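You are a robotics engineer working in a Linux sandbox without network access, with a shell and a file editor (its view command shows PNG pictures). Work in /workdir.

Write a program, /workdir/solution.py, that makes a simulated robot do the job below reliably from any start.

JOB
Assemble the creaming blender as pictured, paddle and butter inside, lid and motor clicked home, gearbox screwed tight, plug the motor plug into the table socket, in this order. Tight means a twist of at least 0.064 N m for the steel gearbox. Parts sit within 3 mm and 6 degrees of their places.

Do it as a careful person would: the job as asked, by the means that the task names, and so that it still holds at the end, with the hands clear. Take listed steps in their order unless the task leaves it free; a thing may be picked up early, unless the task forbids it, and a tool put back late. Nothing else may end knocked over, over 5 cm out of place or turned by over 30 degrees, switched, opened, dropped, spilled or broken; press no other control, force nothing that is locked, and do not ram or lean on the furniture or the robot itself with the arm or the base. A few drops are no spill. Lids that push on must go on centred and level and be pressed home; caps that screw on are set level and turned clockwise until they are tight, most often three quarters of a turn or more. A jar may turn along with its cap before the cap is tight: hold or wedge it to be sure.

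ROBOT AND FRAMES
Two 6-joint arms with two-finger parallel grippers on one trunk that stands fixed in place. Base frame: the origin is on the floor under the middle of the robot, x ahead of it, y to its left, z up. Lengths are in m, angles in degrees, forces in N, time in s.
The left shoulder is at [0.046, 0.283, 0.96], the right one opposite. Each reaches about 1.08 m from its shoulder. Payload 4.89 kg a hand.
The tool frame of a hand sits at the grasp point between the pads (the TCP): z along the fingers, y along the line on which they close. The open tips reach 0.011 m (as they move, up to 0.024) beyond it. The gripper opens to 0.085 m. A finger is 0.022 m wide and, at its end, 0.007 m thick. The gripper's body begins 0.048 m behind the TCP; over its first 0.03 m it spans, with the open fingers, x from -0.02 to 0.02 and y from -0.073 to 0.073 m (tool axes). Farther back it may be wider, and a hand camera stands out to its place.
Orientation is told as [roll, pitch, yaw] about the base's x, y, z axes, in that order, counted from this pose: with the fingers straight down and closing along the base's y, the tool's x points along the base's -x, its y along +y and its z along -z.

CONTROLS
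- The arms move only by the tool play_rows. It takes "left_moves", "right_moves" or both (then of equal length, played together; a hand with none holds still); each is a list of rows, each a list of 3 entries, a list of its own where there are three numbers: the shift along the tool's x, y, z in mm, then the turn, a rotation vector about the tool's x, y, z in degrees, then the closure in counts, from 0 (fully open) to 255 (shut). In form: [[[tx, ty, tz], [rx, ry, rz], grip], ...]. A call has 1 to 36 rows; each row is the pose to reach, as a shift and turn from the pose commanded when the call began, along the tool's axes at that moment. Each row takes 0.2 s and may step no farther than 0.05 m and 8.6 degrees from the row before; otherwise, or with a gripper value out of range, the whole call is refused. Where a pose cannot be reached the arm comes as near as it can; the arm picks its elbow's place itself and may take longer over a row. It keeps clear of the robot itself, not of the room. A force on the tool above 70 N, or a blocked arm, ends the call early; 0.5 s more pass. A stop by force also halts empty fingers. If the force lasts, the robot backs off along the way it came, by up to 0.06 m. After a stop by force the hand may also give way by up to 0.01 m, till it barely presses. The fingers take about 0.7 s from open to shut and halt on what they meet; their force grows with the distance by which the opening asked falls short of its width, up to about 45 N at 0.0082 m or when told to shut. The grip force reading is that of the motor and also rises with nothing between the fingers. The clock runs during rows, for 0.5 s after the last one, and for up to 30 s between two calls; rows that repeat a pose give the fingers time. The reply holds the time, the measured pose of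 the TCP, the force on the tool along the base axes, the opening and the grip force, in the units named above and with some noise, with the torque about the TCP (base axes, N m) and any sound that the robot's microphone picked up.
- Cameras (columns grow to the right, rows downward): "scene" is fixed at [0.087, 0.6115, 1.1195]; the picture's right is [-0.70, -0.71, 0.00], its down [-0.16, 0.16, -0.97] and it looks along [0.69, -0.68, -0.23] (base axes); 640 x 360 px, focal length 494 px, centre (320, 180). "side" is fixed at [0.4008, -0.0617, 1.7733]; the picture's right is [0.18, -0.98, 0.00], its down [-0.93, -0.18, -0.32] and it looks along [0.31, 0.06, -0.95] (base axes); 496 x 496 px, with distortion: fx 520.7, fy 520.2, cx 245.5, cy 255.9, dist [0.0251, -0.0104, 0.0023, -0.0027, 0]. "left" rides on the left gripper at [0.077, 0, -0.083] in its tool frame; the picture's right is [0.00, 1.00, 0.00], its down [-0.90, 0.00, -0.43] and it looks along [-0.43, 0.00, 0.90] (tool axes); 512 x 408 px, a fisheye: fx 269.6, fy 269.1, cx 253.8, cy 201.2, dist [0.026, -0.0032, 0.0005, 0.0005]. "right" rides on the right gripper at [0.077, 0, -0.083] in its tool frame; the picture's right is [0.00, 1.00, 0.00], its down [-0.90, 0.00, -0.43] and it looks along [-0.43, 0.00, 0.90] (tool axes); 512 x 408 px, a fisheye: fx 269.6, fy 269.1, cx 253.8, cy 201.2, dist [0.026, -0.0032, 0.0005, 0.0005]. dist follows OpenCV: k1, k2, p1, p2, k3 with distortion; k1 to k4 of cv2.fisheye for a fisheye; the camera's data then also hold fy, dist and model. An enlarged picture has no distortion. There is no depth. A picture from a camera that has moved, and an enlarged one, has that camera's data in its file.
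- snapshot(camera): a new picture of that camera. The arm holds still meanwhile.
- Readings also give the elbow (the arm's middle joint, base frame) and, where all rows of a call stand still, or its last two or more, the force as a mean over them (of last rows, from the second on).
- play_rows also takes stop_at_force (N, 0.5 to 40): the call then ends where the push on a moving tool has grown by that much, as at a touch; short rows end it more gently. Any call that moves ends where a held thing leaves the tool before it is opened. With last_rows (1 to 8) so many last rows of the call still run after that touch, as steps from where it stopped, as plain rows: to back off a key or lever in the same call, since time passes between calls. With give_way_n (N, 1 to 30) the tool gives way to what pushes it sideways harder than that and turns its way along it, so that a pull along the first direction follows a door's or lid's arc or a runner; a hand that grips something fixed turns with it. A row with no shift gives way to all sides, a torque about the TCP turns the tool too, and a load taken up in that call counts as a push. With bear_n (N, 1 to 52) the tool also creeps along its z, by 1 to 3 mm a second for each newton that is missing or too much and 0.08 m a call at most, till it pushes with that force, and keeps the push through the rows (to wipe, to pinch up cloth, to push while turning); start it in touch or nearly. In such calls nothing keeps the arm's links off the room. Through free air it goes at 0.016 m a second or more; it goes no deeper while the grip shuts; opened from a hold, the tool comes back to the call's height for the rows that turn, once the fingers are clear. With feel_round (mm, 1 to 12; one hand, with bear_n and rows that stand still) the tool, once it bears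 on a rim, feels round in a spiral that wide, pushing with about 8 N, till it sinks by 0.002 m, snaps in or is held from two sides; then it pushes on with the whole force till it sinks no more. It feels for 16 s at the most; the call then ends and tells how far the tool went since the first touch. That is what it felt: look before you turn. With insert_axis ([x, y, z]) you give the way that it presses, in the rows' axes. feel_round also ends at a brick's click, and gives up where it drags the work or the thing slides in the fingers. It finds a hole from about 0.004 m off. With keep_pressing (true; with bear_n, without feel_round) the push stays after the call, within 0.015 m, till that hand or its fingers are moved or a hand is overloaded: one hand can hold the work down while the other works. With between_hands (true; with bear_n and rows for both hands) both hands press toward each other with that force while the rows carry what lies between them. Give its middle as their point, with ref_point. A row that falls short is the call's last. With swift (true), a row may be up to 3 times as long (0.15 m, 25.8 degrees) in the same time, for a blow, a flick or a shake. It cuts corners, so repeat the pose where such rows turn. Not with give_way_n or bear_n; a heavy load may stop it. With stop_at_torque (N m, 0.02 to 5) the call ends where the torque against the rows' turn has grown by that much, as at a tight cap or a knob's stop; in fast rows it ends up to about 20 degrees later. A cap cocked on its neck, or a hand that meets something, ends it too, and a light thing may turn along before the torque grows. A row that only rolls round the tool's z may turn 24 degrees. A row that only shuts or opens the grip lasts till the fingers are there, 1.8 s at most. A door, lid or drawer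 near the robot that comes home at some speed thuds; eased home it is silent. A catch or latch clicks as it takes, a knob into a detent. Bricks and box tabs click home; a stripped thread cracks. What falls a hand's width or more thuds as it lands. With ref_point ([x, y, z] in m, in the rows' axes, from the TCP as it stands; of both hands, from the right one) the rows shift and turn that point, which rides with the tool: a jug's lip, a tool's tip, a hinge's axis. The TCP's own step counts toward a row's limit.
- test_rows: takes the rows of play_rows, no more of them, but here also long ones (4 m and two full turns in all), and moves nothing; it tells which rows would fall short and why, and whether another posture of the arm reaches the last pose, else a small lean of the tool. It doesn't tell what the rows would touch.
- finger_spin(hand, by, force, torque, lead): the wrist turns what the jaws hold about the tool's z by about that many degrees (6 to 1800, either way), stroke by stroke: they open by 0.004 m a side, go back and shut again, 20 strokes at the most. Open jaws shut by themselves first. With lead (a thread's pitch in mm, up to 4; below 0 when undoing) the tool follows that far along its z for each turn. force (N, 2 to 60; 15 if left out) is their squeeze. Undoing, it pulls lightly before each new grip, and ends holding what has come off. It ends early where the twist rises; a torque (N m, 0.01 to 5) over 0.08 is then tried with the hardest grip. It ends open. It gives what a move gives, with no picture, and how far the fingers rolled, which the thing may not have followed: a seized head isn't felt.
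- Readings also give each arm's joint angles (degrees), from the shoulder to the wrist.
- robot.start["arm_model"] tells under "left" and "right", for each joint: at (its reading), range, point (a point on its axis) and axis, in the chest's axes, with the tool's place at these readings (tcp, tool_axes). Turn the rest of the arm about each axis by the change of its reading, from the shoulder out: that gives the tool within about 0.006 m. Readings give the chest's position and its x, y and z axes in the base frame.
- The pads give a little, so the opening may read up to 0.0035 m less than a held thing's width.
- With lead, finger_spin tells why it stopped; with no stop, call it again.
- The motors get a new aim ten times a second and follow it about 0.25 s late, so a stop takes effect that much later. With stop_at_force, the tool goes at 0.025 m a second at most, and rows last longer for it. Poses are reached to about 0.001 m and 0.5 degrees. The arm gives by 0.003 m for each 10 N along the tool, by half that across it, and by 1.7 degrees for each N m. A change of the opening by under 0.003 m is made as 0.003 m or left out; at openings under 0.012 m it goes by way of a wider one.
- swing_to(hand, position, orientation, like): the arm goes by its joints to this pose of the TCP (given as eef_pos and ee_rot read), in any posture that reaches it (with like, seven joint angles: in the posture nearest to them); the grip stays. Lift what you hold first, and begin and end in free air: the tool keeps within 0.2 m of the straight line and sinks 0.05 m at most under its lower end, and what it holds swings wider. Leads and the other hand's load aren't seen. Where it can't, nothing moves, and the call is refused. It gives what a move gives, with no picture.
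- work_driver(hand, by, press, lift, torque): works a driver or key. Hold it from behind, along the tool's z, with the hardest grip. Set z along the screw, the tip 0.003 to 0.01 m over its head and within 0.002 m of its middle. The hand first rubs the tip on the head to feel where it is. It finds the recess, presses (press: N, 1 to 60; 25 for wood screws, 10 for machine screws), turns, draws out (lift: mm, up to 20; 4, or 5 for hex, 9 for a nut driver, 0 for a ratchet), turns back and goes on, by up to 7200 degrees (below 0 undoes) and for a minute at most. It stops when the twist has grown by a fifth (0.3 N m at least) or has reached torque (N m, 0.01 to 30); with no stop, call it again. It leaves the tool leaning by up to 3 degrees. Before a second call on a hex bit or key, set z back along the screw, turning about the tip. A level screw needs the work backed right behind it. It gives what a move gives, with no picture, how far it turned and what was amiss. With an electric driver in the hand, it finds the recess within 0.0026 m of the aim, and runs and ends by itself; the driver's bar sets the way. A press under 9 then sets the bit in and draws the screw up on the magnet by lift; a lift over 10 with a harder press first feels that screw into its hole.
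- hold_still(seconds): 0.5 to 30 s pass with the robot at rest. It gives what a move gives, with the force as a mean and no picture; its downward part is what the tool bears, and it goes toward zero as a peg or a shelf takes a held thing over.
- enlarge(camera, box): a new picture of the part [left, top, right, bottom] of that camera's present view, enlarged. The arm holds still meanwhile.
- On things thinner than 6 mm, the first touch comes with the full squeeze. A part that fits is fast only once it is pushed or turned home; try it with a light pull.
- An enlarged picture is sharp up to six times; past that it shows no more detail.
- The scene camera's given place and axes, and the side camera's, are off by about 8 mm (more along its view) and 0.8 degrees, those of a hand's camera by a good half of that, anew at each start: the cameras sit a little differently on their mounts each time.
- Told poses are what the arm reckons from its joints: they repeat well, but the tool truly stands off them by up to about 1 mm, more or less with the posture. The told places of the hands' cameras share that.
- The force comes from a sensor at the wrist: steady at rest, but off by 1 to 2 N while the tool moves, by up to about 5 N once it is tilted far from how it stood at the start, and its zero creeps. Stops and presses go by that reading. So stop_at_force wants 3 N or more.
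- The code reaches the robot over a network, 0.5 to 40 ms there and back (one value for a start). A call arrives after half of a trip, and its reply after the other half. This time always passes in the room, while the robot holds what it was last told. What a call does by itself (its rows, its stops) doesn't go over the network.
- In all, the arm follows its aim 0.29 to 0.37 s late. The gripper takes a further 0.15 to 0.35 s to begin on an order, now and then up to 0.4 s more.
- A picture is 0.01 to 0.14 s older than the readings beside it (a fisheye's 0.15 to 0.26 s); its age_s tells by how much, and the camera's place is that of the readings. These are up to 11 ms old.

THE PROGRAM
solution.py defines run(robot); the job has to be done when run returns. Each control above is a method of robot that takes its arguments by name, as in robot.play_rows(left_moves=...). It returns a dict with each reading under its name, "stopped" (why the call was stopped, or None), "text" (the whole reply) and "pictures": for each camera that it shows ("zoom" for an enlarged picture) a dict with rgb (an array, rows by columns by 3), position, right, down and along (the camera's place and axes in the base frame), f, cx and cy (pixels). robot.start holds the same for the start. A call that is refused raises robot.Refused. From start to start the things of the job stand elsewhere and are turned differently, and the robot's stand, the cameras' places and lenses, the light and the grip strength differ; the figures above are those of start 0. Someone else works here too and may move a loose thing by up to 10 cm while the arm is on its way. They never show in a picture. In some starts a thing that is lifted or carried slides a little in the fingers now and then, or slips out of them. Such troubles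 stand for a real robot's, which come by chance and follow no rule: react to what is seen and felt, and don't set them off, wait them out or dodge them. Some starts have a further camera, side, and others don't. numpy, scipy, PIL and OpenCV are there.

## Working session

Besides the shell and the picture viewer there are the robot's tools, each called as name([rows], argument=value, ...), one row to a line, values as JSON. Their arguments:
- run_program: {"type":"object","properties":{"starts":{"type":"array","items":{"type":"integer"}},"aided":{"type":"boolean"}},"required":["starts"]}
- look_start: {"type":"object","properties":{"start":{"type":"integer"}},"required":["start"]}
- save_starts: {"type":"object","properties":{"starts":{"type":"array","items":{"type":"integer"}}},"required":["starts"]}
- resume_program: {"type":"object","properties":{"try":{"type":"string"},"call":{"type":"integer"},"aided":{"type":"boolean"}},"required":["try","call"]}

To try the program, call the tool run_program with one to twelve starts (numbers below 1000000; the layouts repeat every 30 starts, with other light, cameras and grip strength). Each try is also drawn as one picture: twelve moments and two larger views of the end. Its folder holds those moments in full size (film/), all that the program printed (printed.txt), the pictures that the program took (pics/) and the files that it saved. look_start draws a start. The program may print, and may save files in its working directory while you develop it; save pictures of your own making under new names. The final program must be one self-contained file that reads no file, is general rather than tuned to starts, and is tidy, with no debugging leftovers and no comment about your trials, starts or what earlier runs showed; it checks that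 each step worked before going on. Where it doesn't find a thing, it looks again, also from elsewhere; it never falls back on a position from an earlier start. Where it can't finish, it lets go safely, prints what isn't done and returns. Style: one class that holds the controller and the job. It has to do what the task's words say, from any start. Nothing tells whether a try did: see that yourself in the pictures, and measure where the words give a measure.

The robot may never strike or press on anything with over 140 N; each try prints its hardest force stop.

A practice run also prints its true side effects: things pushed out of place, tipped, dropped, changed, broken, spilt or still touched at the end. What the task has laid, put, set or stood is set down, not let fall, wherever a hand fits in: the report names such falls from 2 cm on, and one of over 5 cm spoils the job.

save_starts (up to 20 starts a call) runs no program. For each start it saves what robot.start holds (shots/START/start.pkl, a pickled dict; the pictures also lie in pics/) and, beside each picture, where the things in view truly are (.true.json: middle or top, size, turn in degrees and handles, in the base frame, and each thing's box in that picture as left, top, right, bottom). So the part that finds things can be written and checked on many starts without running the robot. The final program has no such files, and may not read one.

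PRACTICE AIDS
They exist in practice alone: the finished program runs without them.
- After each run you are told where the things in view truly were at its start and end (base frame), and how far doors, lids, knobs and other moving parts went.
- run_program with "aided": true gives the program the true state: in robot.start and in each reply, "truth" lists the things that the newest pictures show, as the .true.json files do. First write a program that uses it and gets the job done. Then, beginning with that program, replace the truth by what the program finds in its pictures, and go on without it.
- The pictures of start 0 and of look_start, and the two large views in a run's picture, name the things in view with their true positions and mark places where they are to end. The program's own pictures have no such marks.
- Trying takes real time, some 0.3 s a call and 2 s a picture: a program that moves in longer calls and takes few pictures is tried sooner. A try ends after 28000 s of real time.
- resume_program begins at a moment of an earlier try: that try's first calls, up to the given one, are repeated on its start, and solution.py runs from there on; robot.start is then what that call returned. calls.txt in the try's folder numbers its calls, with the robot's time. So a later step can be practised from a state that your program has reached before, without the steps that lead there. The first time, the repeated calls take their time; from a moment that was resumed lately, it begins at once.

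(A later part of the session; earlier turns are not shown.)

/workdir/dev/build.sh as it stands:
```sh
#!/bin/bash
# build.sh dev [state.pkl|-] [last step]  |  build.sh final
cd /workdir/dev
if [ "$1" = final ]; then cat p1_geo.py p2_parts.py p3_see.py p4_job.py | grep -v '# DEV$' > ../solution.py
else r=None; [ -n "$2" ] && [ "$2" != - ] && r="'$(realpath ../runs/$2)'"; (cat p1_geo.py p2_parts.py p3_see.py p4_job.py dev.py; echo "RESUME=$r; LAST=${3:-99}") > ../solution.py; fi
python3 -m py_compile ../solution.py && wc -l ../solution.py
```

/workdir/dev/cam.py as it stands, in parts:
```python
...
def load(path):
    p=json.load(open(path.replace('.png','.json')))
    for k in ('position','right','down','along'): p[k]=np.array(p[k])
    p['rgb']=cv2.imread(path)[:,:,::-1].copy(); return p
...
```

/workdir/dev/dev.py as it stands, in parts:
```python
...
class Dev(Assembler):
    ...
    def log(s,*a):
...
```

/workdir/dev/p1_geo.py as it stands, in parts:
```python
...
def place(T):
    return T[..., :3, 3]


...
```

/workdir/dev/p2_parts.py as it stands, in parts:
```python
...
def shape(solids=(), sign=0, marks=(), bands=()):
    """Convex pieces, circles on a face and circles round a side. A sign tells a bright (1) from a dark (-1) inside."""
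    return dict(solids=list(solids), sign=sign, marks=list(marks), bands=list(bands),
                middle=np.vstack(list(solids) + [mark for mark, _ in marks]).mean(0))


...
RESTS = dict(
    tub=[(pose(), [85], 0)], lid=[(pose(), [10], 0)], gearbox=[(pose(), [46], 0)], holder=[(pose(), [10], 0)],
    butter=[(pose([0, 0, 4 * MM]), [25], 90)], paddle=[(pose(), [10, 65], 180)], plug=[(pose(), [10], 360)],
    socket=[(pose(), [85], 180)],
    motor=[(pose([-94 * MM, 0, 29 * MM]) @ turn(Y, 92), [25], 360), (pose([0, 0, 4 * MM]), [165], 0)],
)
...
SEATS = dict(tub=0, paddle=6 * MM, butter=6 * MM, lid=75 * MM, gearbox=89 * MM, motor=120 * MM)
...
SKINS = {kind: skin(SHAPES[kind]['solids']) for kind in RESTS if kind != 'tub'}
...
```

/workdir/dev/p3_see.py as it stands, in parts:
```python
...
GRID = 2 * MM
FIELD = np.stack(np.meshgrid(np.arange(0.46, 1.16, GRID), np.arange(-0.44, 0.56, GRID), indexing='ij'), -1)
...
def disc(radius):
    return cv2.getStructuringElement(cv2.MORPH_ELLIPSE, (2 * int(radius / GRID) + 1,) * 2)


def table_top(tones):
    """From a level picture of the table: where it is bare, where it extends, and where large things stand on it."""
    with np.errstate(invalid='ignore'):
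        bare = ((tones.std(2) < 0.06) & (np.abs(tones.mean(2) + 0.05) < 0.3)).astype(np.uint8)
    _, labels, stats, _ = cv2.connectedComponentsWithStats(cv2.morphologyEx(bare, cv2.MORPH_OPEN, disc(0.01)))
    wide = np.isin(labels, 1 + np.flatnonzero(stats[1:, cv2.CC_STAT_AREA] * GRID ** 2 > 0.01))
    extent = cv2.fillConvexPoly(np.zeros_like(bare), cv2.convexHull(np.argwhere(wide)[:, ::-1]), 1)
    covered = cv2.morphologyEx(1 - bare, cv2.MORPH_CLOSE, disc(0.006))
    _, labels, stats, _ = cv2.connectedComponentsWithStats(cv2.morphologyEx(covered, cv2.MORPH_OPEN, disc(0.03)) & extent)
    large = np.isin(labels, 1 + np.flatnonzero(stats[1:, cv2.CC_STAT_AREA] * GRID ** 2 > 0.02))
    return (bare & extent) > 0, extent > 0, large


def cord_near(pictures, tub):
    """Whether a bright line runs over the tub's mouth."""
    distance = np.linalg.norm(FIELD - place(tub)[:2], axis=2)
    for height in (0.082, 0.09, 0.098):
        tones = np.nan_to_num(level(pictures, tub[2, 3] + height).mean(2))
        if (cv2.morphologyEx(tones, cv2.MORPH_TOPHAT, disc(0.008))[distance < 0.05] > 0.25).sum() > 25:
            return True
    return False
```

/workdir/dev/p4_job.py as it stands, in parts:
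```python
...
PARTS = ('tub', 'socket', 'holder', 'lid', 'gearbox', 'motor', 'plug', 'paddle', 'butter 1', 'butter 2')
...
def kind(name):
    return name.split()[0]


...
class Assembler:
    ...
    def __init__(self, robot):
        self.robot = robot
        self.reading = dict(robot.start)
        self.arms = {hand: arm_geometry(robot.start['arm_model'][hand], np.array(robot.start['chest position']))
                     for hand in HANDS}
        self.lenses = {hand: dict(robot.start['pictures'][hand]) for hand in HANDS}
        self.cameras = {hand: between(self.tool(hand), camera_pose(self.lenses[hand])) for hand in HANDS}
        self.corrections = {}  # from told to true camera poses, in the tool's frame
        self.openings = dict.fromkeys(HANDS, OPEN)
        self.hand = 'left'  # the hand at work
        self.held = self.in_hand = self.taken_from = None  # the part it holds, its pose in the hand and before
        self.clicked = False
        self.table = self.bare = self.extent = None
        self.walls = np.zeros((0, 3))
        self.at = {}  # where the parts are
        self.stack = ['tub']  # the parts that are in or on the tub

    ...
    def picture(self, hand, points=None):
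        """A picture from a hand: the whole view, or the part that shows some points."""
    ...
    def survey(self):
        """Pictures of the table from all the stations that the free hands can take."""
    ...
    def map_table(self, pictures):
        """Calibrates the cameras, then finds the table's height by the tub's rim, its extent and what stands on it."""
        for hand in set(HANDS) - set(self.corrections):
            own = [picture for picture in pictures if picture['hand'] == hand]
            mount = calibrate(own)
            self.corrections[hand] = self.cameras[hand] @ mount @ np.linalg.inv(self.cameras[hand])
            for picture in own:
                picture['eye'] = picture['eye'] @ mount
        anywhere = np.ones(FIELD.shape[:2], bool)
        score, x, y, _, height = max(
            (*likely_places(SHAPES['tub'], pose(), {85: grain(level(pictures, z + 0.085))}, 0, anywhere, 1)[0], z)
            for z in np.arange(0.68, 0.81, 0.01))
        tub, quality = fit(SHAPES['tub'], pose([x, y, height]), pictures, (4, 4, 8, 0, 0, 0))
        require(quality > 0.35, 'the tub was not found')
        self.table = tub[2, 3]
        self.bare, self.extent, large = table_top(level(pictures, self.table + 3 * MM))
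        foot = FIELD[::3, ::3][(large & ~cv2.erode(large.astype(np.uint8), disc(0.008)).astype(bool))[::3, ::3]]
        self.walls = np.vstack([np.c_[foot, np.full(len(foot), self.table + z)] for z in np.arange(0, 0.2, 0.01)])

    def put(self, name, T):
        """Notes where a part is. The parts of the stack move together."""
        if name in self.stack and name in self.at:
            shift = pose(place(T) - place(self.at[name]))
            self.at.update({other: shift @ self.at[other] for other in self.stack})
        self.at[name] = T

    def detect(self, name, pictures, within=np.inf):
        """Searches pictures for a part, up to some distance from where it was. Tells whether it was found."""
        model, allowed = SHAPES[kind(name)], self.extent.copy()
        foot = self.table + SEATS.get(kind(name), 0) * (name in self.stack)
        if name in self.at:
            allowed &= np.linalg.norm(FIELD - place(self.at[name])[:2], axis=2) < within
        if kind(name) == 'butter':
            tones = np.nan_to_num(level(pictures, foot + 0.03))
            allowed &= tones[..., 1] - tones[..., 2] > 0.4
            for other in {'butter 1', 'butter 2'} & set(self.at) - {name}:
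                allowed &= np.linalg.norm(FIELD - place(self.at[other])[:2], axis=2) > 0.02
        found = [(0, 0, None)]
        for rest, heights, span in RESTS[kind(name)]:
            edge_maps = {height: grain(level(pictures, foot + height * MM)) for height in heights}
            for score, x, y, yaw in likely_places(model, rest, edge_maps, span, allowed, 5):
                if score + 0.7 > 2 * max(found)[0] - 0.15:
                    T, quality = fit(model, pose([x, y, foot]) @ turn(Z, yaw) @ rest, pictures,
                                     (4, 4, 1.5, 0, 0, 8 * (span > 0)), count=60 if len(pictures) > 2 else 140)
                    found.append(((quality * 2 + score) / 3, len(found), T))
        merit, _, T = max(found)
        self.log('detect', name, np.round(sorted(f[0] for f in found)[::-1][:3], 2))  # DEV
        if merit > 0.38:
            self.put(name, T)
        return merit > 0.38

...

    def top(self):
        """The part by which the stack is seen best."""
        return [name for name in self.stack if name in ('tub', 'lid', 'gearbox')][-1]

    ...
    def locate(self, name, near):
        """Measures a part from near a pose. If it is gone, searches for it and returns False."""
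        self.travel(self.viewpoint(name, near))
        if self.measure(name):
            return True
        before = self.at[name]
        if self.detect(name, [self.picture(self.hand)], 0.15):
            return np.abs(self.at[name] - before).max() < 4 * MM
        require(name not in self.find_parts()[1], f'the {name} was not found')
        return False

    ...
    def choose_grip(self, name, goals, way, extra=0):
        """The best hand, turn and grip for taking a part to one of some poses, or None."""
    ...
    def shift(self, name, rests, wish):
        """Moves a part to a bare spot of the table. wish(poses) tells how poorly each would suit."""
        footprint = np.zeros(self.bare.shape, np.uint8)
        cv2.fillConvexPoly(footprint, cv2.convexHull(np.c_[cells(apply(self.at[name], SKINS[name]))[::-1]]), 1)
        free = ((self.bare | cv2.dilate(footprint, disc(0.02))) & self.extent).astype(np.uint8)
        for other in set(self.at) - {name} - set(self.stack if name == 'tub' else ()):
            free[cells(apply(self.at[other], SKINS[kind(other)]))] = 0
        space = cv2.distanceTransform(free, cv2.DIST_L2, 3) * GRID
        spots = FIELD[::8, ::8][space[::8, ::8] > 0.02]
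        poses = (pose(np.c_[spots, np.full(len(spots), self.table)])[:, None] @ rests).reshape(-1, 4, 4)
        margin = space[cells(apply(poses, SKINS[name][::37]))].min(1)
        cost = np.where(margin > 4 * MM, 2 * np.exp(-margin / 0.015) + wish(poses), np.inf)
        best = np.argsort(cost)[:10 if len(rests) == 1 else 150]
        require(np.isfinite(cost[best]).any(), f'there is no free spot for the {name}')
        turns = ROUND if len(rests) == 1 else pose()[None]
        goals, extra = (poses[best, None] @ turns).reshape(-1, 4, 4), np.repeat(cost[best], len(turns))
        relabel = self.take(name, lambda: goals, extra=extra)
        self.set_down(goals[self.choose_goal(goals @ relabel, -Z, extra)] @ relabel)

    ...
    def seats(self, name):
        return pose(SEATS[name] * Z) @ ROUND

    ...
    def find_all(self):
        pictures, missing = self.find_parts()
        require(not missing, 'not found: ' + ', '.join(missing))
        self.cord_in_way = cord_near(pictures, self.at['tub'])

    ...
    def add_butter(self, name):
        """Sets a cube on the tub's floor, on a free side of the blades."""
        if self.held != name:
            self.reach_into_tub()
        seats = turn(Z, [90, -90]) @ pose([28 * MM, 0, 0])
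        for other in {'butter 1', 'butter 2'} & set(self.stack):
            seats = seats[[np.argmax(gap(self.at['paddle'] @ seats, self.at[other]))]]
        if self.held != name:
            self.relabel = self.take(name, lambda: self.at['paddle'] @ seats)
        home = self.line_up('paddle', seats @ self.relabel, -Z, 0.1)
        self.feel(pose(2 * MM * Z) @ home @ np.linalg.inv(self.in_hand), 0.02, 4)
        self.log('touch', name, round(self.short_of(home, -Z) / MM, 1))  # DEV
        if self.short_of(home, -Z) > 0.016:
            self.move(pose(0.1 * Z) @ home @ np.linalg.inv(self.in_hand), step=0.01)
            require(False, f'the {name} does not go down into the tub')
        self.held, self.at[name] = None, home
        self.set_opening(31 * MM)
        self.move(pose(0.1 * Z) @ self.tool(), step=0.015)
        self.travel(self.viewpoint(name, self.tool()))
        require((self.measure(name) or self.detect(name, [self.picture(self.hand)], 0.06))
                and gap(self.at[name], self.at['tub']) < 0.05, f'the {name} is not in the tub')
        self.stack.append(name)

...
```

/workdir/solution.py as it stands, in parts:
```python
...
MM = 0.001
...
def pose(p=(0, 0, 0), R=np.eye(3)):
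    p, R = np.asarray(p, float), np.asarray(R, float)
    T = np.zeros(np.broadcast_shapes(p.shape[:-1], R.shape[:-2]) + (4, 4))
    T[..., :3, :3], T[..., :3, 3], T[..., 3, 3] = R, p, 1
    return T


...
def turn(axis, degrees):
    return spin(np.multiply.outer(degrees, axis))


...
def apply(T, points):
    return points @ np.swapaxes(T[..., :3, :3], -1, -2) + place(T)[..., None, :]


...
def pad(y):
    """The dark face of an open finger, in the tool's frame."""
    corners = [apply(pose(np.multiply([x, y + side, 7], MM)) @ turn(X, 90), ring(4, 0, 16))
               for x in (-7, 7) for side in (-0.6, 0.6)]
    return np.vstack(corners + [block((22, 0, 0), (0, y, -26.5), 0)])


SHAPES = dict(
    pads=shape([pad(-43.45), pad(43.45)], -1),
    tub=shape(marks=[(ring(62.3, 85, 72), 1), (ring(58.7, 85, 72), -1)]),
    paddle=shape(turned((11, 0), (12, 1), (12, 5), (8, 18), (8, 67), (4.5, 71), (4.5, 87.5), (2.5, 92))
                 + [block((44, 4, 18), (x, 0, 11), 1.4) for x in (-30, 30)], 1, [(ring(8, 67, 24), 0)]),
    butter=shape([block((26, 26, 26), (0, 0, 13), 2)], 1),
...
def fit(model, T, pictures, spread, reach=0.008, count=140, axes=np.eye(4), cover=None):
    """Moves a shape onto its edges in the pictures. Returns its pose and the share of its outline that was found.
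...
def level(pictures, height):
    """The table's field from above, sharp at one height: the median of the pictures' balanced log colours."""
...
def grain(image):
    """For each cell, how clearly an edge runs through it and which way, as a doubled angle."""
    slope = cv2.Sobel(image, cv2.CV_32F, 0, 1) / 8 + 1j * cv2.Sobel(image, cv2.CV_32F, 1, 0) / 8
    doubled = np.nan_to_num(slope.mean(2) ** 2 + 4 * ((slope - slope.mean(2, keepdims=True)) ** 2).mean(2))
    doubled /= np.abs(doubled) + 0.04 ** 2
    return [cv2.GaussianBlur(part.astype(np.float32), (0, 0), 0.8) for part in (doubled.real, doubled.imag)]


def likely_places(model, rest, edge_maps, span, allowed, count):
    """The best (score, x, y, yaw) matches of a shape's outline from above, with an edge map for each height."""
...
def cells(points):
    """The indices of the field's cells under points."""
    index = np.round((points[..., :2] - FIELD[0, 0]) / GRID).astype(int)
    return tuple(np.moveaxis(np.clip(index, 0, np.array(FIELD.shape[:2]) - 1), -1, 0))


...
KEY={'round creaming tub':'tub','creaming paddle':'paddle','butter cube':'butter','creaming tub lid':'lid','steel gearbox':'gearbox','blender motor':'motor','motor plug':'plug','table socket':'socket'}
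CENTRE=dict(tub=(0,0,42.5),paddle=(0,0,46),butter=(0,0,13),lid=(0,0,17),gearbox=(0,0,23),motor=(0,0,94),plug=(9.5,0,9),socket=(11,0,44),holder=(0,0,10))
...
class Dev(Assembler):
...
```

View /tmp/a.png

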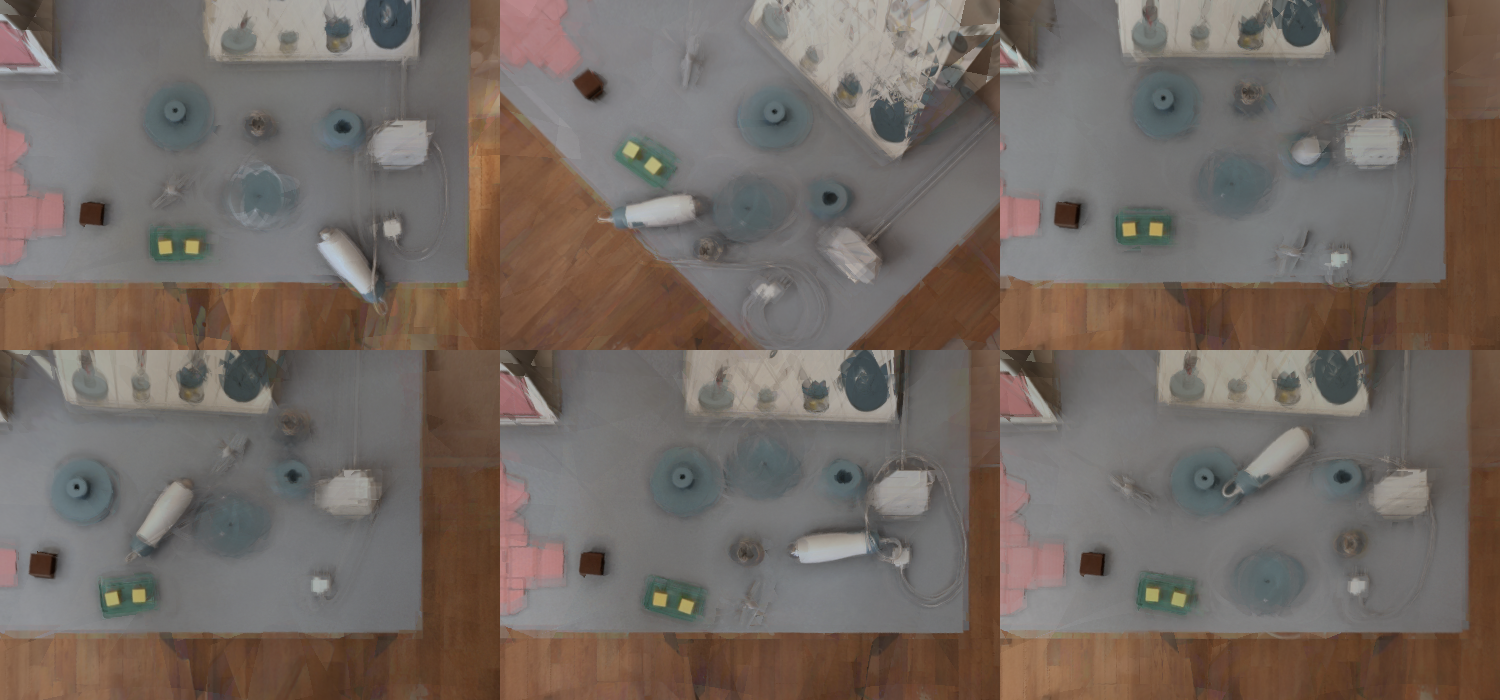

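```bash
cd /workdir/dev; python3 - <<'E'
s=open('p4_job.py').read()
s=s.replace("allowed &= tones[..., 1] - tones[..., 2] > 0.4","allowed &= (tones[..., 1] - tones[..., 2] > 0.18) & (tones[..., 1] > 0.12)")
s=s.replace("        self.clicked = False\n        self.table","        self.relabel = pose()  # turns a seat so that it suits the side from which the part was taken\n        self.clicked = self.cord_in_way = False\n        self.table")
open('p4_job.py','w').write(s)
E
./build.sh dev
cat > t8.py <<'E'
import sys; exec(open('/workdir/solution.py').read())
for s in sys.argv[1:]:
    P,st,start_=pickle.load(open(f'/tmp/cal{s}.pkl','rb'))
    class R: start=start_
    c=Dev(R); c.file=sys.stdout; c.__dict__.update(st); c.survey=lambda:P
    t=time.time()
    try: c.find_all()
    except RuntimeError as e: print(e)
    print(s,'table',c.table,'cord',c.cord_in_way,'%.1fs'%(time.time()-t))
    for n,T in c.at.items():
        p=apply(T,np.array([CENTRE[kind(n)]])*MM)[0]; tr=[t['centre'] for t in start_['truth'] if KEY.get(t['name'])==kind(n)]
        if tr: print(n,np.round(min(((p-x) for x in tr),key=np.linalg.norm)*1e3,1),end=' ')
    print(); im=np.dstack([c.bare*255,c.extent*128,c.bare*0]).astype(np.uint8); im[cells(c.walls)]=(0,0,255); cv2.imwrite(f'/tmp/m{s}.png',im[::-1,::-1])
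    for n in('paddle','lid','gearbox','motor'):
        t=time.time()
        if n in c.at: c.choose_grip(n,c.at['tub']@c.seats(n),-Z)
    print('%.1f'%(time.time()-t))
E
cd /tmp; export OMP_NUM_THREADS=1 OPENBLAS_NUM_THREADS=1; python3 /workdir/dev/t8.py 30 32 34 > o1.txt 2>&1 & python3 /workdir/dev/t8.py 50 51 53 > o2.txt 2>&1; wait; cat o1.txt o2.txt | sed 's/#0 0s //'; python3 -c "
import cv2,numpy as np
o=[cv2.imread(f'/tmp/m{s}.png') for s in (30,32,34,50,51,53)]
cv2.imwrite('/tmp/a.png',np.vstack([np.hstack(o[:3]),np.hstack(o[3:])]))"
```

```text
1282 ../solution.py
detect tub [0.71 0.  ]
detect socket [0.54 0.21 0.16]
detect holder [0.51 0.26 0.22]
detect lid [0.49 0.21 0.19]
detect gearbox [0.59 0.37 0.33]
detect motor [0.6  0.31 0.  ]
detect plug [0.68 0.  ]
detect paddle [0.43 0.3  0.29]
detect butter 1 [0.69 0.68 0.  ]
detect butter 2 [0.68 0.  ]
30 table 0.7394673657665849 cord False 20.2s
tub [ 0.   0.4 -0. ] socket [-0.9  0.6 -0.4] lid [-0.3 -0.3 -0.4] gearbox [-0.4 -0.2  0.1] motor [-0.5  0.7  0.1] plug [-0.6  1.1  0.5] paddle [ 0.   0.1 -0.4] butter 1 [0.3 0.1 0.6] butter 2 [-0.1  0.4  1.1] 
grip paddle 0.94 ('left', array([  6.,  45.,  76., 122.,  90.,  -3.]), 0)
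grip lid 0.77 ('left', array([  4.,  64.,  47., 120.,  86., -26.]), 10)
grip gearbox 0.84 ('left', array([  17.,   72.,   30.,  110.,   96., -143.]), 10)
grip motor 0.32 ('left', array([ 44.,  58.,  66., 128., 122., -98.]), 32)
0.2
detect tub [0.65 0.  ]
detect socket [0.53 0.26 0.26]
detect holder [0.47 0.25 0.25]
detect lid [0.48 0.25 0.2 ]
detect gearbox [0.59 0.27 0.  ]
detect motor [0.61 0.38 0.  ]
detect plug [0.5  0.27 0.24]
detect paddle [0.39 0.32 0.23]
detect butter 1 [0.61 0.58 0.  ]
detect butter 2 [0.58 0.  ]
32 table 0.7379476897424526 cord False 19.4s
tub [-0.5 -1.1 -1.6] socket [-0.6 -1.2 -1.1] lid [-0.8 -1.9 -2.1] gearbox [-0.6 -0.7 -1.3] motor [ 0.1 -0.4 -1.4] plug [-0.7 -0.9 -0.8] paddle [-0.5 -1.3 -2.2] butter 1 [ 0.3 -0.9 -1.1] butter 2 [ 0.1 -0.7 -1.5] 
grip paddle 2.41 ('left', array([  6.,  75.,  29., 134.,  89.,  -3.]), 30)
grip lid 1.08 ('left', array([ 13.,  74.,  31., 118.,  76., -45.]), 20)
grip gearbox 0.67 ('left', array([ 13.,  39.,  95., 134.,  90., -17.]), 0)
grip motor 0.49 ('left', array([ -7.,  42., 103., 157.,  58.,  93.]), 33)
0.3
detect tub [0.7 0. ]
detect socket [0.52 0.18 0.18]
detect holder [0.42 0.27 0.25]
detect lid [0.47 0.21 0.17]
detect gearbox [0.51 0.36 0.3 ]
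detect motor [0.61 0.24 0.2 ]
detect plug [0.59 0.27 0.  ]
detect paddle [0.33 0.3  0.3 ]
detect butter 1 [0.74 0.66 0.  ]
detect butter 2 [0.66 0.  ]
not found: paddle
34 table 0.7384351417842929 cord None 20.1s
tub [-0.   0.8 -1.1] socket [-0.1  0.7 -1. ] lid [-1.1  1.5 -1.4] gearbox [ 0.4  0.9 -1.2] motor [-0.3  0.8 -0.6] plug [-0.2  1.3 -1.3] butter 1 [ 0.1  0.9 -0.1] butter 2 [-0.   1.2 -0.4] 
grip lid 0.79 ('left', array([  3.,  67.,  41., 118.,  89.,  -7.]), 10)
grip gearbox 0.88 ('left', array([ 10.,  78.,  22., 113.,  75., -48.]), 20)
grip motor 0.49 ('right', array([ 18.,  60.,  83., 202.,  97.,   4.]), 60)
0.3
detect tub [0.63 0.  ]
detect socket [0.52 0.29 0.18]
detect holder [0.41 0.26 0.25]
detect lid [0.46 0.23 0.22]
detect gearbox [0.53 0.36 0.28]
detect motor [0.59 0.36 0.2 ]
detect plug [0.59 0.  ]
detect paddle [0.45 0.31 0.23]
detect butter 1 [0.61 0.6  0.  ]
detect butter 2 [0.6 0. ]
50 table 0.7386335197812876 cord True 20.8s
tub [ 0.2  1.5 -0.9] socket [-0.5  1.3 -1.1] lid [-0.1  1.8 -0.7] gearbox [ 0.6  1.7 -1.5] motor [-0.8  2.2 -0.4] plug [ 0.7  2.  -0.9] paddle [-0.9  1.7 -1.4] butter 1 [0.3 1.5 0.2] butter 2 [ 0.4  2.3 -0.1] 
grip paddle 1.35 ('left', array([ 11.,  74.,  23., 107.,  89.,  -4.]), 10)
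grip lid 0.66 ('left', array([ -8.,  57.,  58., 115.,  90.,   2.]), 0)
grip gearbox 1.42 ('right', array([ 16.,  83.,  18., 131.,  93.,   5.]), 30)
grip motor 0.66 ('left', array([ -4.,  50.,  88., 158.,  63., 146.]), 33)
0.4
detect tub [0.63 0.  ]
detect socket [0.53 0.2  0.2 ]
detect holder [0.5  0.29 0.26]
detect lid [0.5  0.23 0.22]
detect gearbox [0.64 0.33 0.  ]
detect motor [0.67 0.  ]
detect plug [0.45 0.32 0.32]
detect paddle [0.4  0.32 0.27]
detect butter 1 [0.68 0.65 0.  ]
detect butter 2 [0.65 0.  ]
51 table 0.7390445865101274 cord False 19.0s
tub [-0.6 -0.5 -0.5] socket [-0.9 -0.3 -0.3] lid [ 0.2 -0.1 -1.2] gearbox [ 0.2  0.2 -0.4] motor [-0.7 -1.1 -0.1] plug [-19.2  -1.   -0.2] paddle [-0.4  0.3 -1.1] butter 1 [0.1 0.6 0.5] butter 2 [-0.4 -0.3 -0.2] 
grip paddle 1.59 ('left', array([ 20.,  36., 104., 160.,  89.,  -2.]), 20)
grip lid 0.99 ('left', array([  6.,  57.,  67., 144.,  89.,  -4.]), 20)
grip gearbox 0.74 ('left', array([  11.,   53.,   68.,  114.,   71., -110.]), 20)
grip motor 0.45 ('right', array([  4.,  49.,  86., 144.,  57.,  86.]), 33)
0.5
detect tub [0.62 0.  ]
detect socket [0.5  0.18 0.17]
detect holder [0.46 0.28 0.26]
detect lid [0.44 0.25 0.19]
detect gearbox [0.58 0.35 0.29]
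detect motor [0.47 0.47 0.38]
detect plug [0.63 0.  ]
detect paddle [0.41 0.3  0.28]
detect butter 1 [0.66 0.66 0.  ]
detect butter 2 [0.66 0.  ]
53 table 0.738677935366746 cord False 21.7s
tub [ 0.   0.1 -0.8] socket [-0.3 -0.2 -0.7] lid [-0.3 -0.4 -1.5] gearbox [ 0.1 -0.6 -1.1] motor [ 0.5 -1.1 -1.4] plug [ 0.6  0.9 -0.4] paddle [-0.9 -0.7 -1.5] butter 1 [-0.1 -0.5  0.1] butter 2 [ 0.1 -0.5 -0.3] 
grip paddle 0.94 ('left', array([ -1.,  57.,  55., 111.,  90.,   2.]), 0)
grip lid 0.73 ('left', array([  9.,  68.,  37., 105.,  90.,  79.]), 0)
grip gearbox 0.47 ('right', array([ 12.,  50.,  74., 123.,  90.,   2.]), 0)
grip motor 0.29 ('left', array([ 12.,  71.,  43., 141.,  71., 146.]), 32)
0.9
```

View /tmp/a.png

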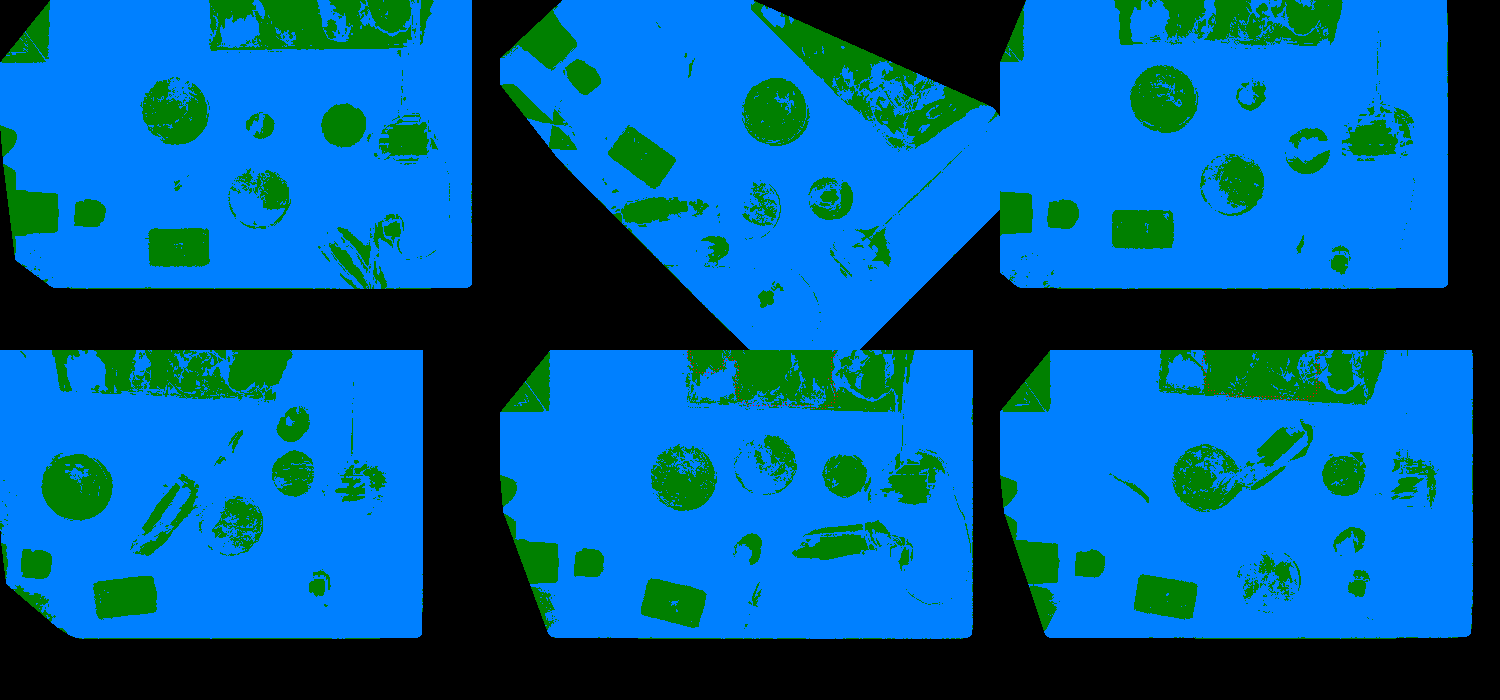

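```bash
cd /tmp; cat > /workdir/dev/t9.py <<'E'
import sys; exec(open('/workdir/solution.py').read())
out=[]
for s in sys.argv[1:]:
    P,st,start_=pickle.load(open(f'/tmp/cal{s}.pkl','rb'))
    tr=[t for t in start_['truth'] if 'paddle' in t['name']][0]['centre']
    i,j=cells(np.array(tr)); row=[]
    L={h:level(P,st['table']+h*MM) for h in (5,10,20,45,65,80,90)}
    for h,t in L.items():
        t=np.pad(t,((40,40),(40,40),(0,0)))[i:i+80,j:j+80]
        row.append(cv2.resize(np.clip(128+np.nan_to_num(t)*300,0,255).astype(np.uint8)[::-1,::-1,::-1],None,fx=2,fy=2))
    out.append(np.hstack(row))
    for hs in ([10,65],[20],[20,65],[20,90]):
        c=likely_places(SHAPES['paddle'],pose(),{h:grain(L[h]) for h in hs},180,st['extent'],4)
        r=[]
        for sc,x,y,yaw in c:
            T,q=fit(SHAPES['paddle'],pose([x,y,st['table']])@turn(Z,yaw),P,(4,4,1.5,0,0,8),count=60) if hs==[20,65] else (0,0)
            r.append('%.2f/%.2f(%.2f,%.2f)%s'%(sc,q,x,y,'*'*int(np.hypot(x-tr[0],y-tr[1])<0.008)))
        print(s,hs,*r)
cv2.imwrite('/tmp/a.png',np.vstack(out))
E
python3 /workdir/dev/t9.py 30 32 34 50 51 53
```

```text
30 [10, 65] 0.47/0.00(0.78,0.22)* 0.38/0.00(1.09,-0.22) 0.38/0.00(0.90,-0.38) 0.37/0.00(1.05,-0.03)
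30 [20] 0.47/0.00(1.02,0.51) 0.46/0.00(0.68,-0.38) 0.45/0.00(1.11,-0.28) 0.45/0.00(0.89,-0.38)
30 [20, 65] 0.48/0.41(0.78,0.22)* 0.36/0.10(0.81,-0.38) 0.36/0.12(0.60,-0.13) 0.36/0.13(0.59,0.05)
30 [20, 90] 0.42/0.00(1.05,-0.13) 0.35/0.00(0.59,-0.14) 0.34/0.00(1.05,-0.15) 0.34/0.00(0.82,-0.38)
32 [10, 65] 0.44/0.00(0.91,-0.22) 0.43/0.00(0.70,0.29) 0.43/0.00(1.04,0.18)* 0.34/0.00(0.53,-0.22)
32 [20] 0.48/0.00(0.50,-0.19) 0.48/0.00(0.52,-0.21) 0.47/0.00(0.60,-0.29) 0.46/0.00(0.53,-0.22)
32 [20, 65] 0.39/0.15(0.70,0.29) 0.39/0.25(0.91,-0.22) 0.38/0.11(0.89,0.48) 0.37/0.12(0.57,0.16)
32 [20, 90] 0.37/0.00(0.96,-0.11) 0.36/0.00(0.57,0.16) 0.35/0.00(0.56,0.15) 0.35/0.00(0.52,-0.21)
34 [10, 65] 0.44/0.00(1.09,-0.04) 0.41/0.00(1.06,0.08) 0.38/0.00(1.06,0.03) 0.36/0.00(0.79,-0.34)
34 [20] 0.46/0.00(0.82,-0.33) 0.46/0.00(0.71,-0.33) 0.45/0.00(0.74,-0.33) 0.45/0.00(0.75,-0.33)
34 [20, 65] 0.40/0.14(1.05,0.05) 0.37/0.13(1.05,-0.01) 0.37/0.11(0.79,-0.33) 0.37/0.13(1.05,-0.03)
34 [20, 90] 0.35/0.00(1.05,0.10) 0.33/0.00(0.77,-0.33) 0.33/0.00(0.75,-0.33) 0.33/0.00(0.79,-0.33)
50 [10, 65] 0.49/0.00(0.95,0.11)* 0.45/0.00(1.08,0.07) 0.35/0.00(0.59,0.20) 0.34/0.00(1.06,0.27)
50 [20] 0.47/0.00(0.86,-0.29) 0.47/0.00(0.82,-0.29) 0.46/0.00(0.71,-0.29) 0.46/0.00(0.73,-0.29)
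50 [20, 65] 0.49/0.43(0.95,0.11)* 0.39/0.14(0.59,0.18) 0.37/0.24(1.08,0.08) 0.36/0.15(0.59,0.20)
50 [20, 90] 0.36/0.00(0.59,0.17) 0.35/0.00(1.05,0.20) 0.34/0.00(0.95,0.11)* 0.34/0.00(0.59,-0.18)
51 [10, 65] 0.46/0.00(1.06,-0.17) 0.39/0.00(0.81,-0.38) 0.38/0.00(0.65,0.06)* 0.38/0.00(1.07,-0.24)
51 [20] 0.54/0.00(1.08,-0.24) 0.51/0.00(0.80,-0.38) 0.49/0.00(1.11,-0.24) 0.48/0.00(0.79,-0.11)
51 [20, 65] 0.39/0.25(1.06,-0.17) 0.39/0.16(0.81,-0.38) 0.37/0.41(0.65,0.05)* 0.36/0.16(0.59,0.11)
51 [20, 90] 0.39/0.00(1.10,-0.25) 0.37/0.00(0.59,0.20) 0.36/0.00(0.59,0.40) 0.36/0.00(1.03,-0.09)
53 [10, 65] 0.45/0.00(1.08,-0.12) 0.40/0.00(0.81,-0.39) 0.40/0.00(0.88,0.30)* 0.37/0.00(1.05,0.01)
53 [20] 0.51/0.00(0.59,-0.19) 0.49/0.00(0.73,-0.38) 0.49/0.00(0.69,-0.38) 0.48/0.00(0.75,-0.38)
53 [20, 65] 0.39/0.09(0.81,-0.38) 0.39/0.16(0.59,0.20) 0.38/0.10(0.73,-0.38) 0.36/0.24(1.08,-0.12)
53 [20, 90] 0.38/0.00(1.04,-0.04) 0.37/0.00(0.59,-0.30) 0.35/0.00(1.10,0.08) 0.34/0.00(0.59,0.20)
```

View /tmp/a.png

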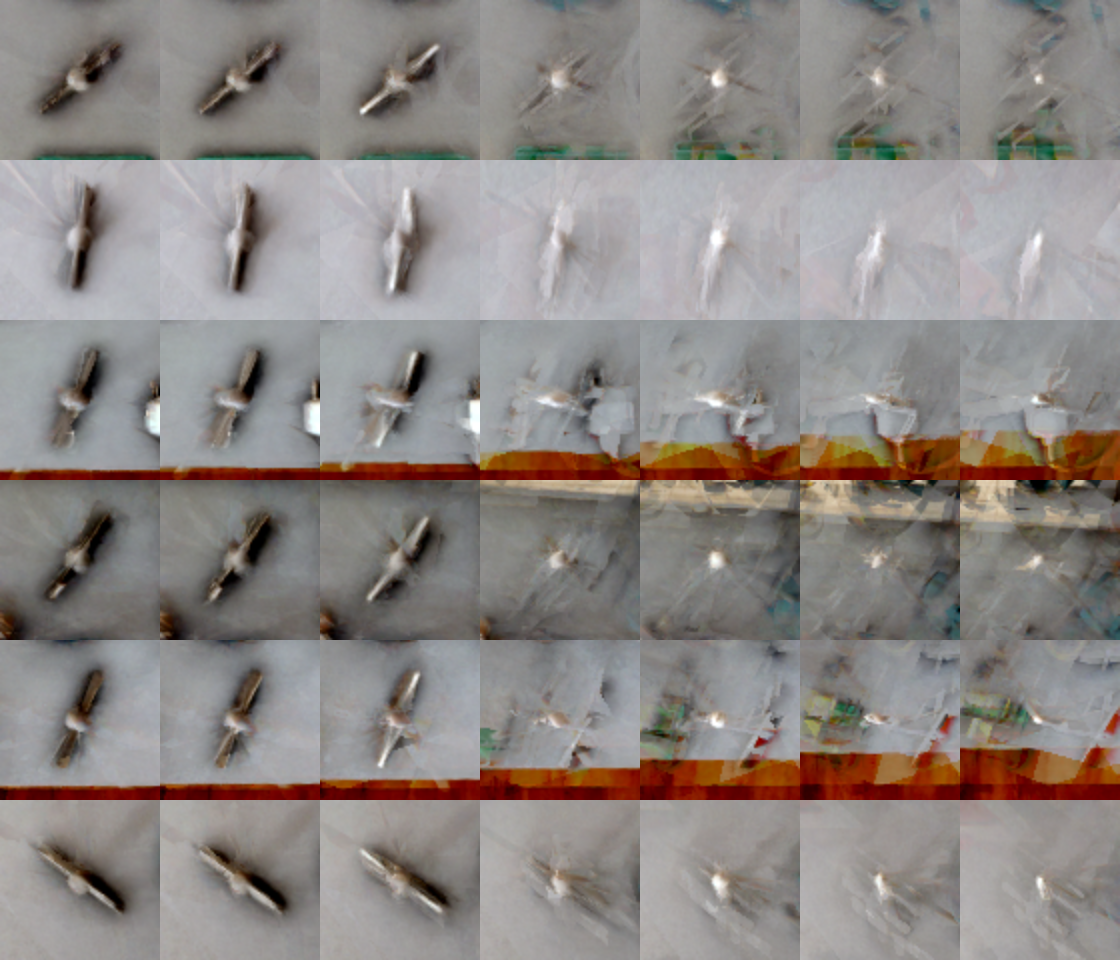

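```bash
cd /workdir/dev; python3 - <<'E'
s=open('p3_see.py').read()
a=s.index('def table_top'); b=s.index('def cord_near')
s=s[:a]+'''def footprint(points, margin):
    """The cells under a part, and up to a margin around it."""
    mask = cv2.fillConvexPoly(np.zeros(FIELD.shape[:2], np.uint8), cv2.convexHull(np.c_[cells(points)[::-1]]), 1)
    return cv2.dilate(mask, disc(margin)) > 0


def patches(mask, width, area):
    """The parts of a mask that are at least so wide and so large, each as its cells' indices."""
    count, labels = cv2.connectedComponents(cv2.morphologyEx(mask.astype(np.uint8), cv2.MORPH_OPEN, disc(width / 2)))
    return [FIELD[labels == k] for k in range(1, count) if (labels == k).sum() * GRID ** 2 > area]


def table_top(tones):
    """From a level picture of the table: where it is bare, and where it extends."""
    with np.errstate(invalid='ignore'):
        bare = (tones.std(2) < 0.06) & (np.abs(tones.mean(2) + 0.05) < 0.3)
    extent = cv2.erode(footprint(np.vstack(patches(bare, 0.02, 0.01)), 0).astype(np.uint8), disc(0.008)) > 0
    return bare & extent, extent


def walls(covered, table):
    """Points on upright walls round the large things that cover parts of the table."""
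    covered = cv2.morphologyEx(covered.astype(np.uint8), cv2.MORPH_CLOSE, disc(0.012))
    points = [np.zeros((0, 3))]
    for patch in patches(covered, 0.04, 0.012):
        corners = patch[ConvexHull(patch).vertices]
        for a, b in zip(corners, np.roll(corners, 1, 0)):
            foot = np.linspace(a, b, int(np.linalg.norm(a - b) / 0.008) + 2)
            points += [np.c_[foot, np.full(len(foot), table + z)] for z in np.arange(0, 0.2, 0.01)]
    return np.vstack(points)


'''+s[b:]
s=s.replace("each as its cells' indices","each as its cells' places")
open('p3_see.py','w').write(s)
s=open('p4_job.py').read()
a=s.index("        self.bare, self.extent, large ="); b=s.index("    def put(")
s=s[:a]+"        self.bare, self.extent = table_top(level(pictures, self.table + 3 * MM))\n\n"+s[b:]
a=s.index("    def detect("); b=s.index("    def top(")
s=s[:a]+'''    def taken(self, margin, but=()):
        """The cells on which the parts stand."""
        return np.any([footprint(apply(T, SKINS[kind(name)]), margin) for name, T in self.at.items()
                       if name not in but and name != self.held] + [self.extent & False], 0)

    def detect(self, name, pictures, near=None, within=0.15):
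        """Searches pictures for a part, anywhere or near a pose. Tells whether it was found."""
        model, foot = SHAPES[kind(name)], self.table + SEATS.get(kind(name), 0) * (name in self.stack)
        allowed = self.extent & ~self.taken(0, [name, 'holder'] + self.stack * (name in self.stack or near is not None))
        if near is not None:
            allowed &= np.linalg.norm(FIELD - place(near)[:2], axis=2) < within
        if kind(name) == 'butter':
            tones = np.nan_to_num(level(pictures, foot + 0.03))
            allowed &= (tones[..., 1] - tones[..., 2] > 0.18) & (tones[..., 1] > 0.12)
        found = [(0, 0, None)]
        for rest, heights, span in RESTS[kind(name)]:
            edge_maps = {height: grain(level(pictures, foot + height * MM)) for height in heights}
            for rank, (_, x, y, yaw) in enumerate(likely_places(model, rest, edge_maps, span, allowed, 10)):
                if max(found)[0] > 0.5 - 0.03 * rank and rank > 0:
                    break
                for flip in [0, 180][:1 + (span == 360)]:
                    T, quality = fit(model, pose([x, y, foot]) @ turn(Z, yaw + flip) @ rest, pictures,
                                     (4, 4, 1.5, 0, 0, 8 * (span > 0)), count=60 if len(pictures) > 2 else 140)
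                    found.append((quality, len(found), T))
        quality, _, T = max(found)
        self.log('detect', name, np.round([f[0] for f in found[1:]], 2))  # DEV
        if quality > 0.33:
            self.put(name, T)
        return quality > 0.33

    def find_parts(self):
        """Surveys the table and notes where the stack and all loose parts are. Returns the pictures and what is missing."""
        pictures = self.survey()
        if self.table is None:
            self.map_table(pictures)
        loose = [name for name in PARTS if name != self.held and name not in self.stack]
        before = {name: self.at.pop(name) for name in loose if name in self.at}
        missing = [name for name in [self.top()] + loose if not self.detect(name, pictures) and name != 'holder']
        self.at = {**before, **self.at}
        if not len(self.walls):
            self.walls = walls(self.extent & ~self.bare & ~self.taken(0.014), self.table)
        return pictures, missing

'''+s[b:]
s=s.replace("self.detect(name, [self.picture(self.hand)], 0.15)","self.detect(name, [self.picture(self.hand)], before)")
s=s.replace("self.detect(name, [self.picture(self.hand)], 0.06)","self.detect(name, [self.picture(self.hand)], home, 0.06)")
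a=s.index("        footprint = np.zeros(self.bare"); b=s.index("        spots = FIELD[::8")
s=s[:a]+'''        free = (self.bare | footprint(apply(self.at[name], SKINS[name]), 0.02)) & self.extent
        free &= ~self.taken(0, self.stack if name == 'tub' else [name])
        space = cv2.distanceTransform(free.astype(np.uint8), cv2.DIST_L2, 3) * GRID
'''+s[b:]
open('p4_job.py','w').write(s)
E
./build.sh dev; sed -i 's/st); c.survey/st); c.bare,c.extent=table_top(level(P,c.table+3*MM)); c.survey/' t8.py; sed -i '/for n in(.paddle/,$d' t8.py
cd /tmp; export OMP_NUM_THREADS=1 OPENBLAS_NUM_THREADS=1; python3 /workdir/dev/t8.py 30 32 34 > o1.txt 2>&1 & python3 /workdir/dev/t8.py 50 51 53 > o2.txt 2>&1; wait; cat o1.txt o2.txt | sed 's/#0 0s detect//' | tr '\n' ' ' | sed 's/ tub \[0\.[0-9]*\]/\n&/g'; python3 -c "
import cv2,numpy as np
o=[cv2.imread(f'/tmp/m{s}.png') for s in (30,32,34,50,51,53)]
cv2.imwrite('/tmp/a.png',np.vstack([np.hstack(o[:3]),np.hstack(o[3:])]))"
```

```text
1303 ../solution.py

 tub [0.64]  socket [0.47]  holder [0.5]  lid [0.53]  gearbox [0.56]  motor [0.69 0.26 0.09]  plug [0.72 0.54]  paddle [0.41 0.24 0.22 0.27]  butter 1 [0.63]  butter 2 [0.63] 30 table 0.7394673657665849 cord False 15.3s tub [ 0.   0.4 -0. ] socket [-0.9  0.6 -0.4] lid [-0.3 -0.3 -0.4] gearbox [-0.4 -0.2  0.1] motor [-0.5  0.7  0.1] plug [-0.6  1.1  0.5] paddle [ 0.   0.1 -0.4] butter 1 [0.3 0.1 0.6] butter 2 [-0.1  0.4  1.1]  
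 tub [0.58]  socket [0.44 0.21 0.1 ]  holder [0.46 0.21]  lid [0.47 0.15]  gearbox [0.54]  motor [0.65 0.23 0.08]  plug [0.51 0.4 ]  paddle [0.26 0.13 0.38 0.27 0.09]  butter 1 [0.54]  butter 2 [0.52] 32 table 0.7379476897424526 cord False 16.0s tub [-0.5 -1.1 -1.6] socket [-0.6 -1.2 -1.1] lid [-0.8 -1.9 -2.1] gearbox [-0.6 -0.7 -1.3] motor [ 0.1 -0.4 -1.4] plug [-0.7 -0.9 -0.8] paddle [-0.5 -1.3 -2.2] butter 1 [ 0.3 -0.9 -1.1] butter 2 [ 0.1 -0.7 -1.5]  
 tub [0.66]  socket [0.45 0.09]  holder [0.46 0.21]  lid [0.49]  gearbox [0.44 0.21]  motor [0.1  0.1  0.15 0.11 0.22 0.23 0.17 0.19 0.12 0.11 0.1  0.09 0.11 0.09 0.08 0.11 0.09 0.09 0.2  0.14 0.72]  plug [0.61 0.46]  paddle [0.28 0.24 0.26 0.21 0.22 0.15 0.15 0.26]  butter 1 [0.58]  butter 2 [0.7] not found: paddle 34 table 0.7384351417842929 cord None 22.6s tub [-0.   0.8 -1.1] socket [-0.1  0.7 -1. ] lid [-1.1  1.5 -1.4] gearbox [ 0.4  0.9 -1.2] motor [-0.3  0.8 -0.6] plug [-0.2  1.3 -1.3] butter 1 [-0.   1.2 -0.4] butter 2 [ 0.1  0.9 -0.1]  
 tub [0.58]  socket [0.44 0.1  0.26]  holder [0.43 0.22 0.22]  lid [0.46 0.16]  gearbox [0.49]  motor [0.66 0.24 0.07]  plug [0.61 0.47]  paddle [0.43 0.24 0.18]  butter 1 [0.52]  butter 2 [0.52] 50 table 0.7386335197812876 cord True 15.9s tub [ 0.2  1.5 -0.9] socket [-0.5  1.3 -1.1] lid [-0.1  1.8 -0.7] gearbox [ 0.6  1.7 -1.5] motor [-0.8  2.2 -0.4] plug [ 0.7  2.  -0.9] paddle [-0.9  1.7 -1.4] butter 1 [0.3 1.5 0.2] butter 2 [ 0.4  2.3 -0.1]  
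 tub [0.57]  socket [0.46 0.06]  holder [0.51]  lid [0.54]  gearbox [0.63]  motor [0.75 0.31 0.1 ]  plug [0.29 0.26 0.28 0.28 0.5  0.64]  paddle [0.26 0.41 0.22 0.2 ]  butter 1 [0.58]  butter 2 [0.62] 51 table 0.7390445865101274 cord False 16.1s tub [-0.6 -0.5 -0.5] socket [-0.9 -0.3 -0.3] lid [ 0.2 -0.1 -1.2] gearbox [ 0.2  0.2 -0.4] motor [-0.7 -1.1 -0.1] plug [-0.3  0.1  0.1] paddle [-0.4  0.3 -1.1] butter 1 [-0.4 -0.3 -0.2] butter 2 [0.1 0.6 0.5]  
 tub [0.56]  socket [0.4  0.04 0.04 0.09]  holder [0.47]  lid [0.48]  gearbox [0.57]  motor [0.51 0.23 0.17]  plug [0.66 0.49]  paddle [0.23 0.42 0.24]  butter 1 [0.59]  butter 2 [0.61] 53 table 0.738677935366746 cord False 15.0s tub [ 0.   0.1 -0.8] socket [-0.3 -0.2 -0.7] lid [-0.3 -0.4 -1.5] gearbox [ 0.1 -0.6 -1.1] motor [ 0.5 -1.1 -1.4] plug [ 0.6  0.9 -0.4] paddle [-0.9 -0.7 -1.5] butter 1 [ 0.1 -0.5 -0.3] butter 2 [-0.1 -0.5  0.1]  
```

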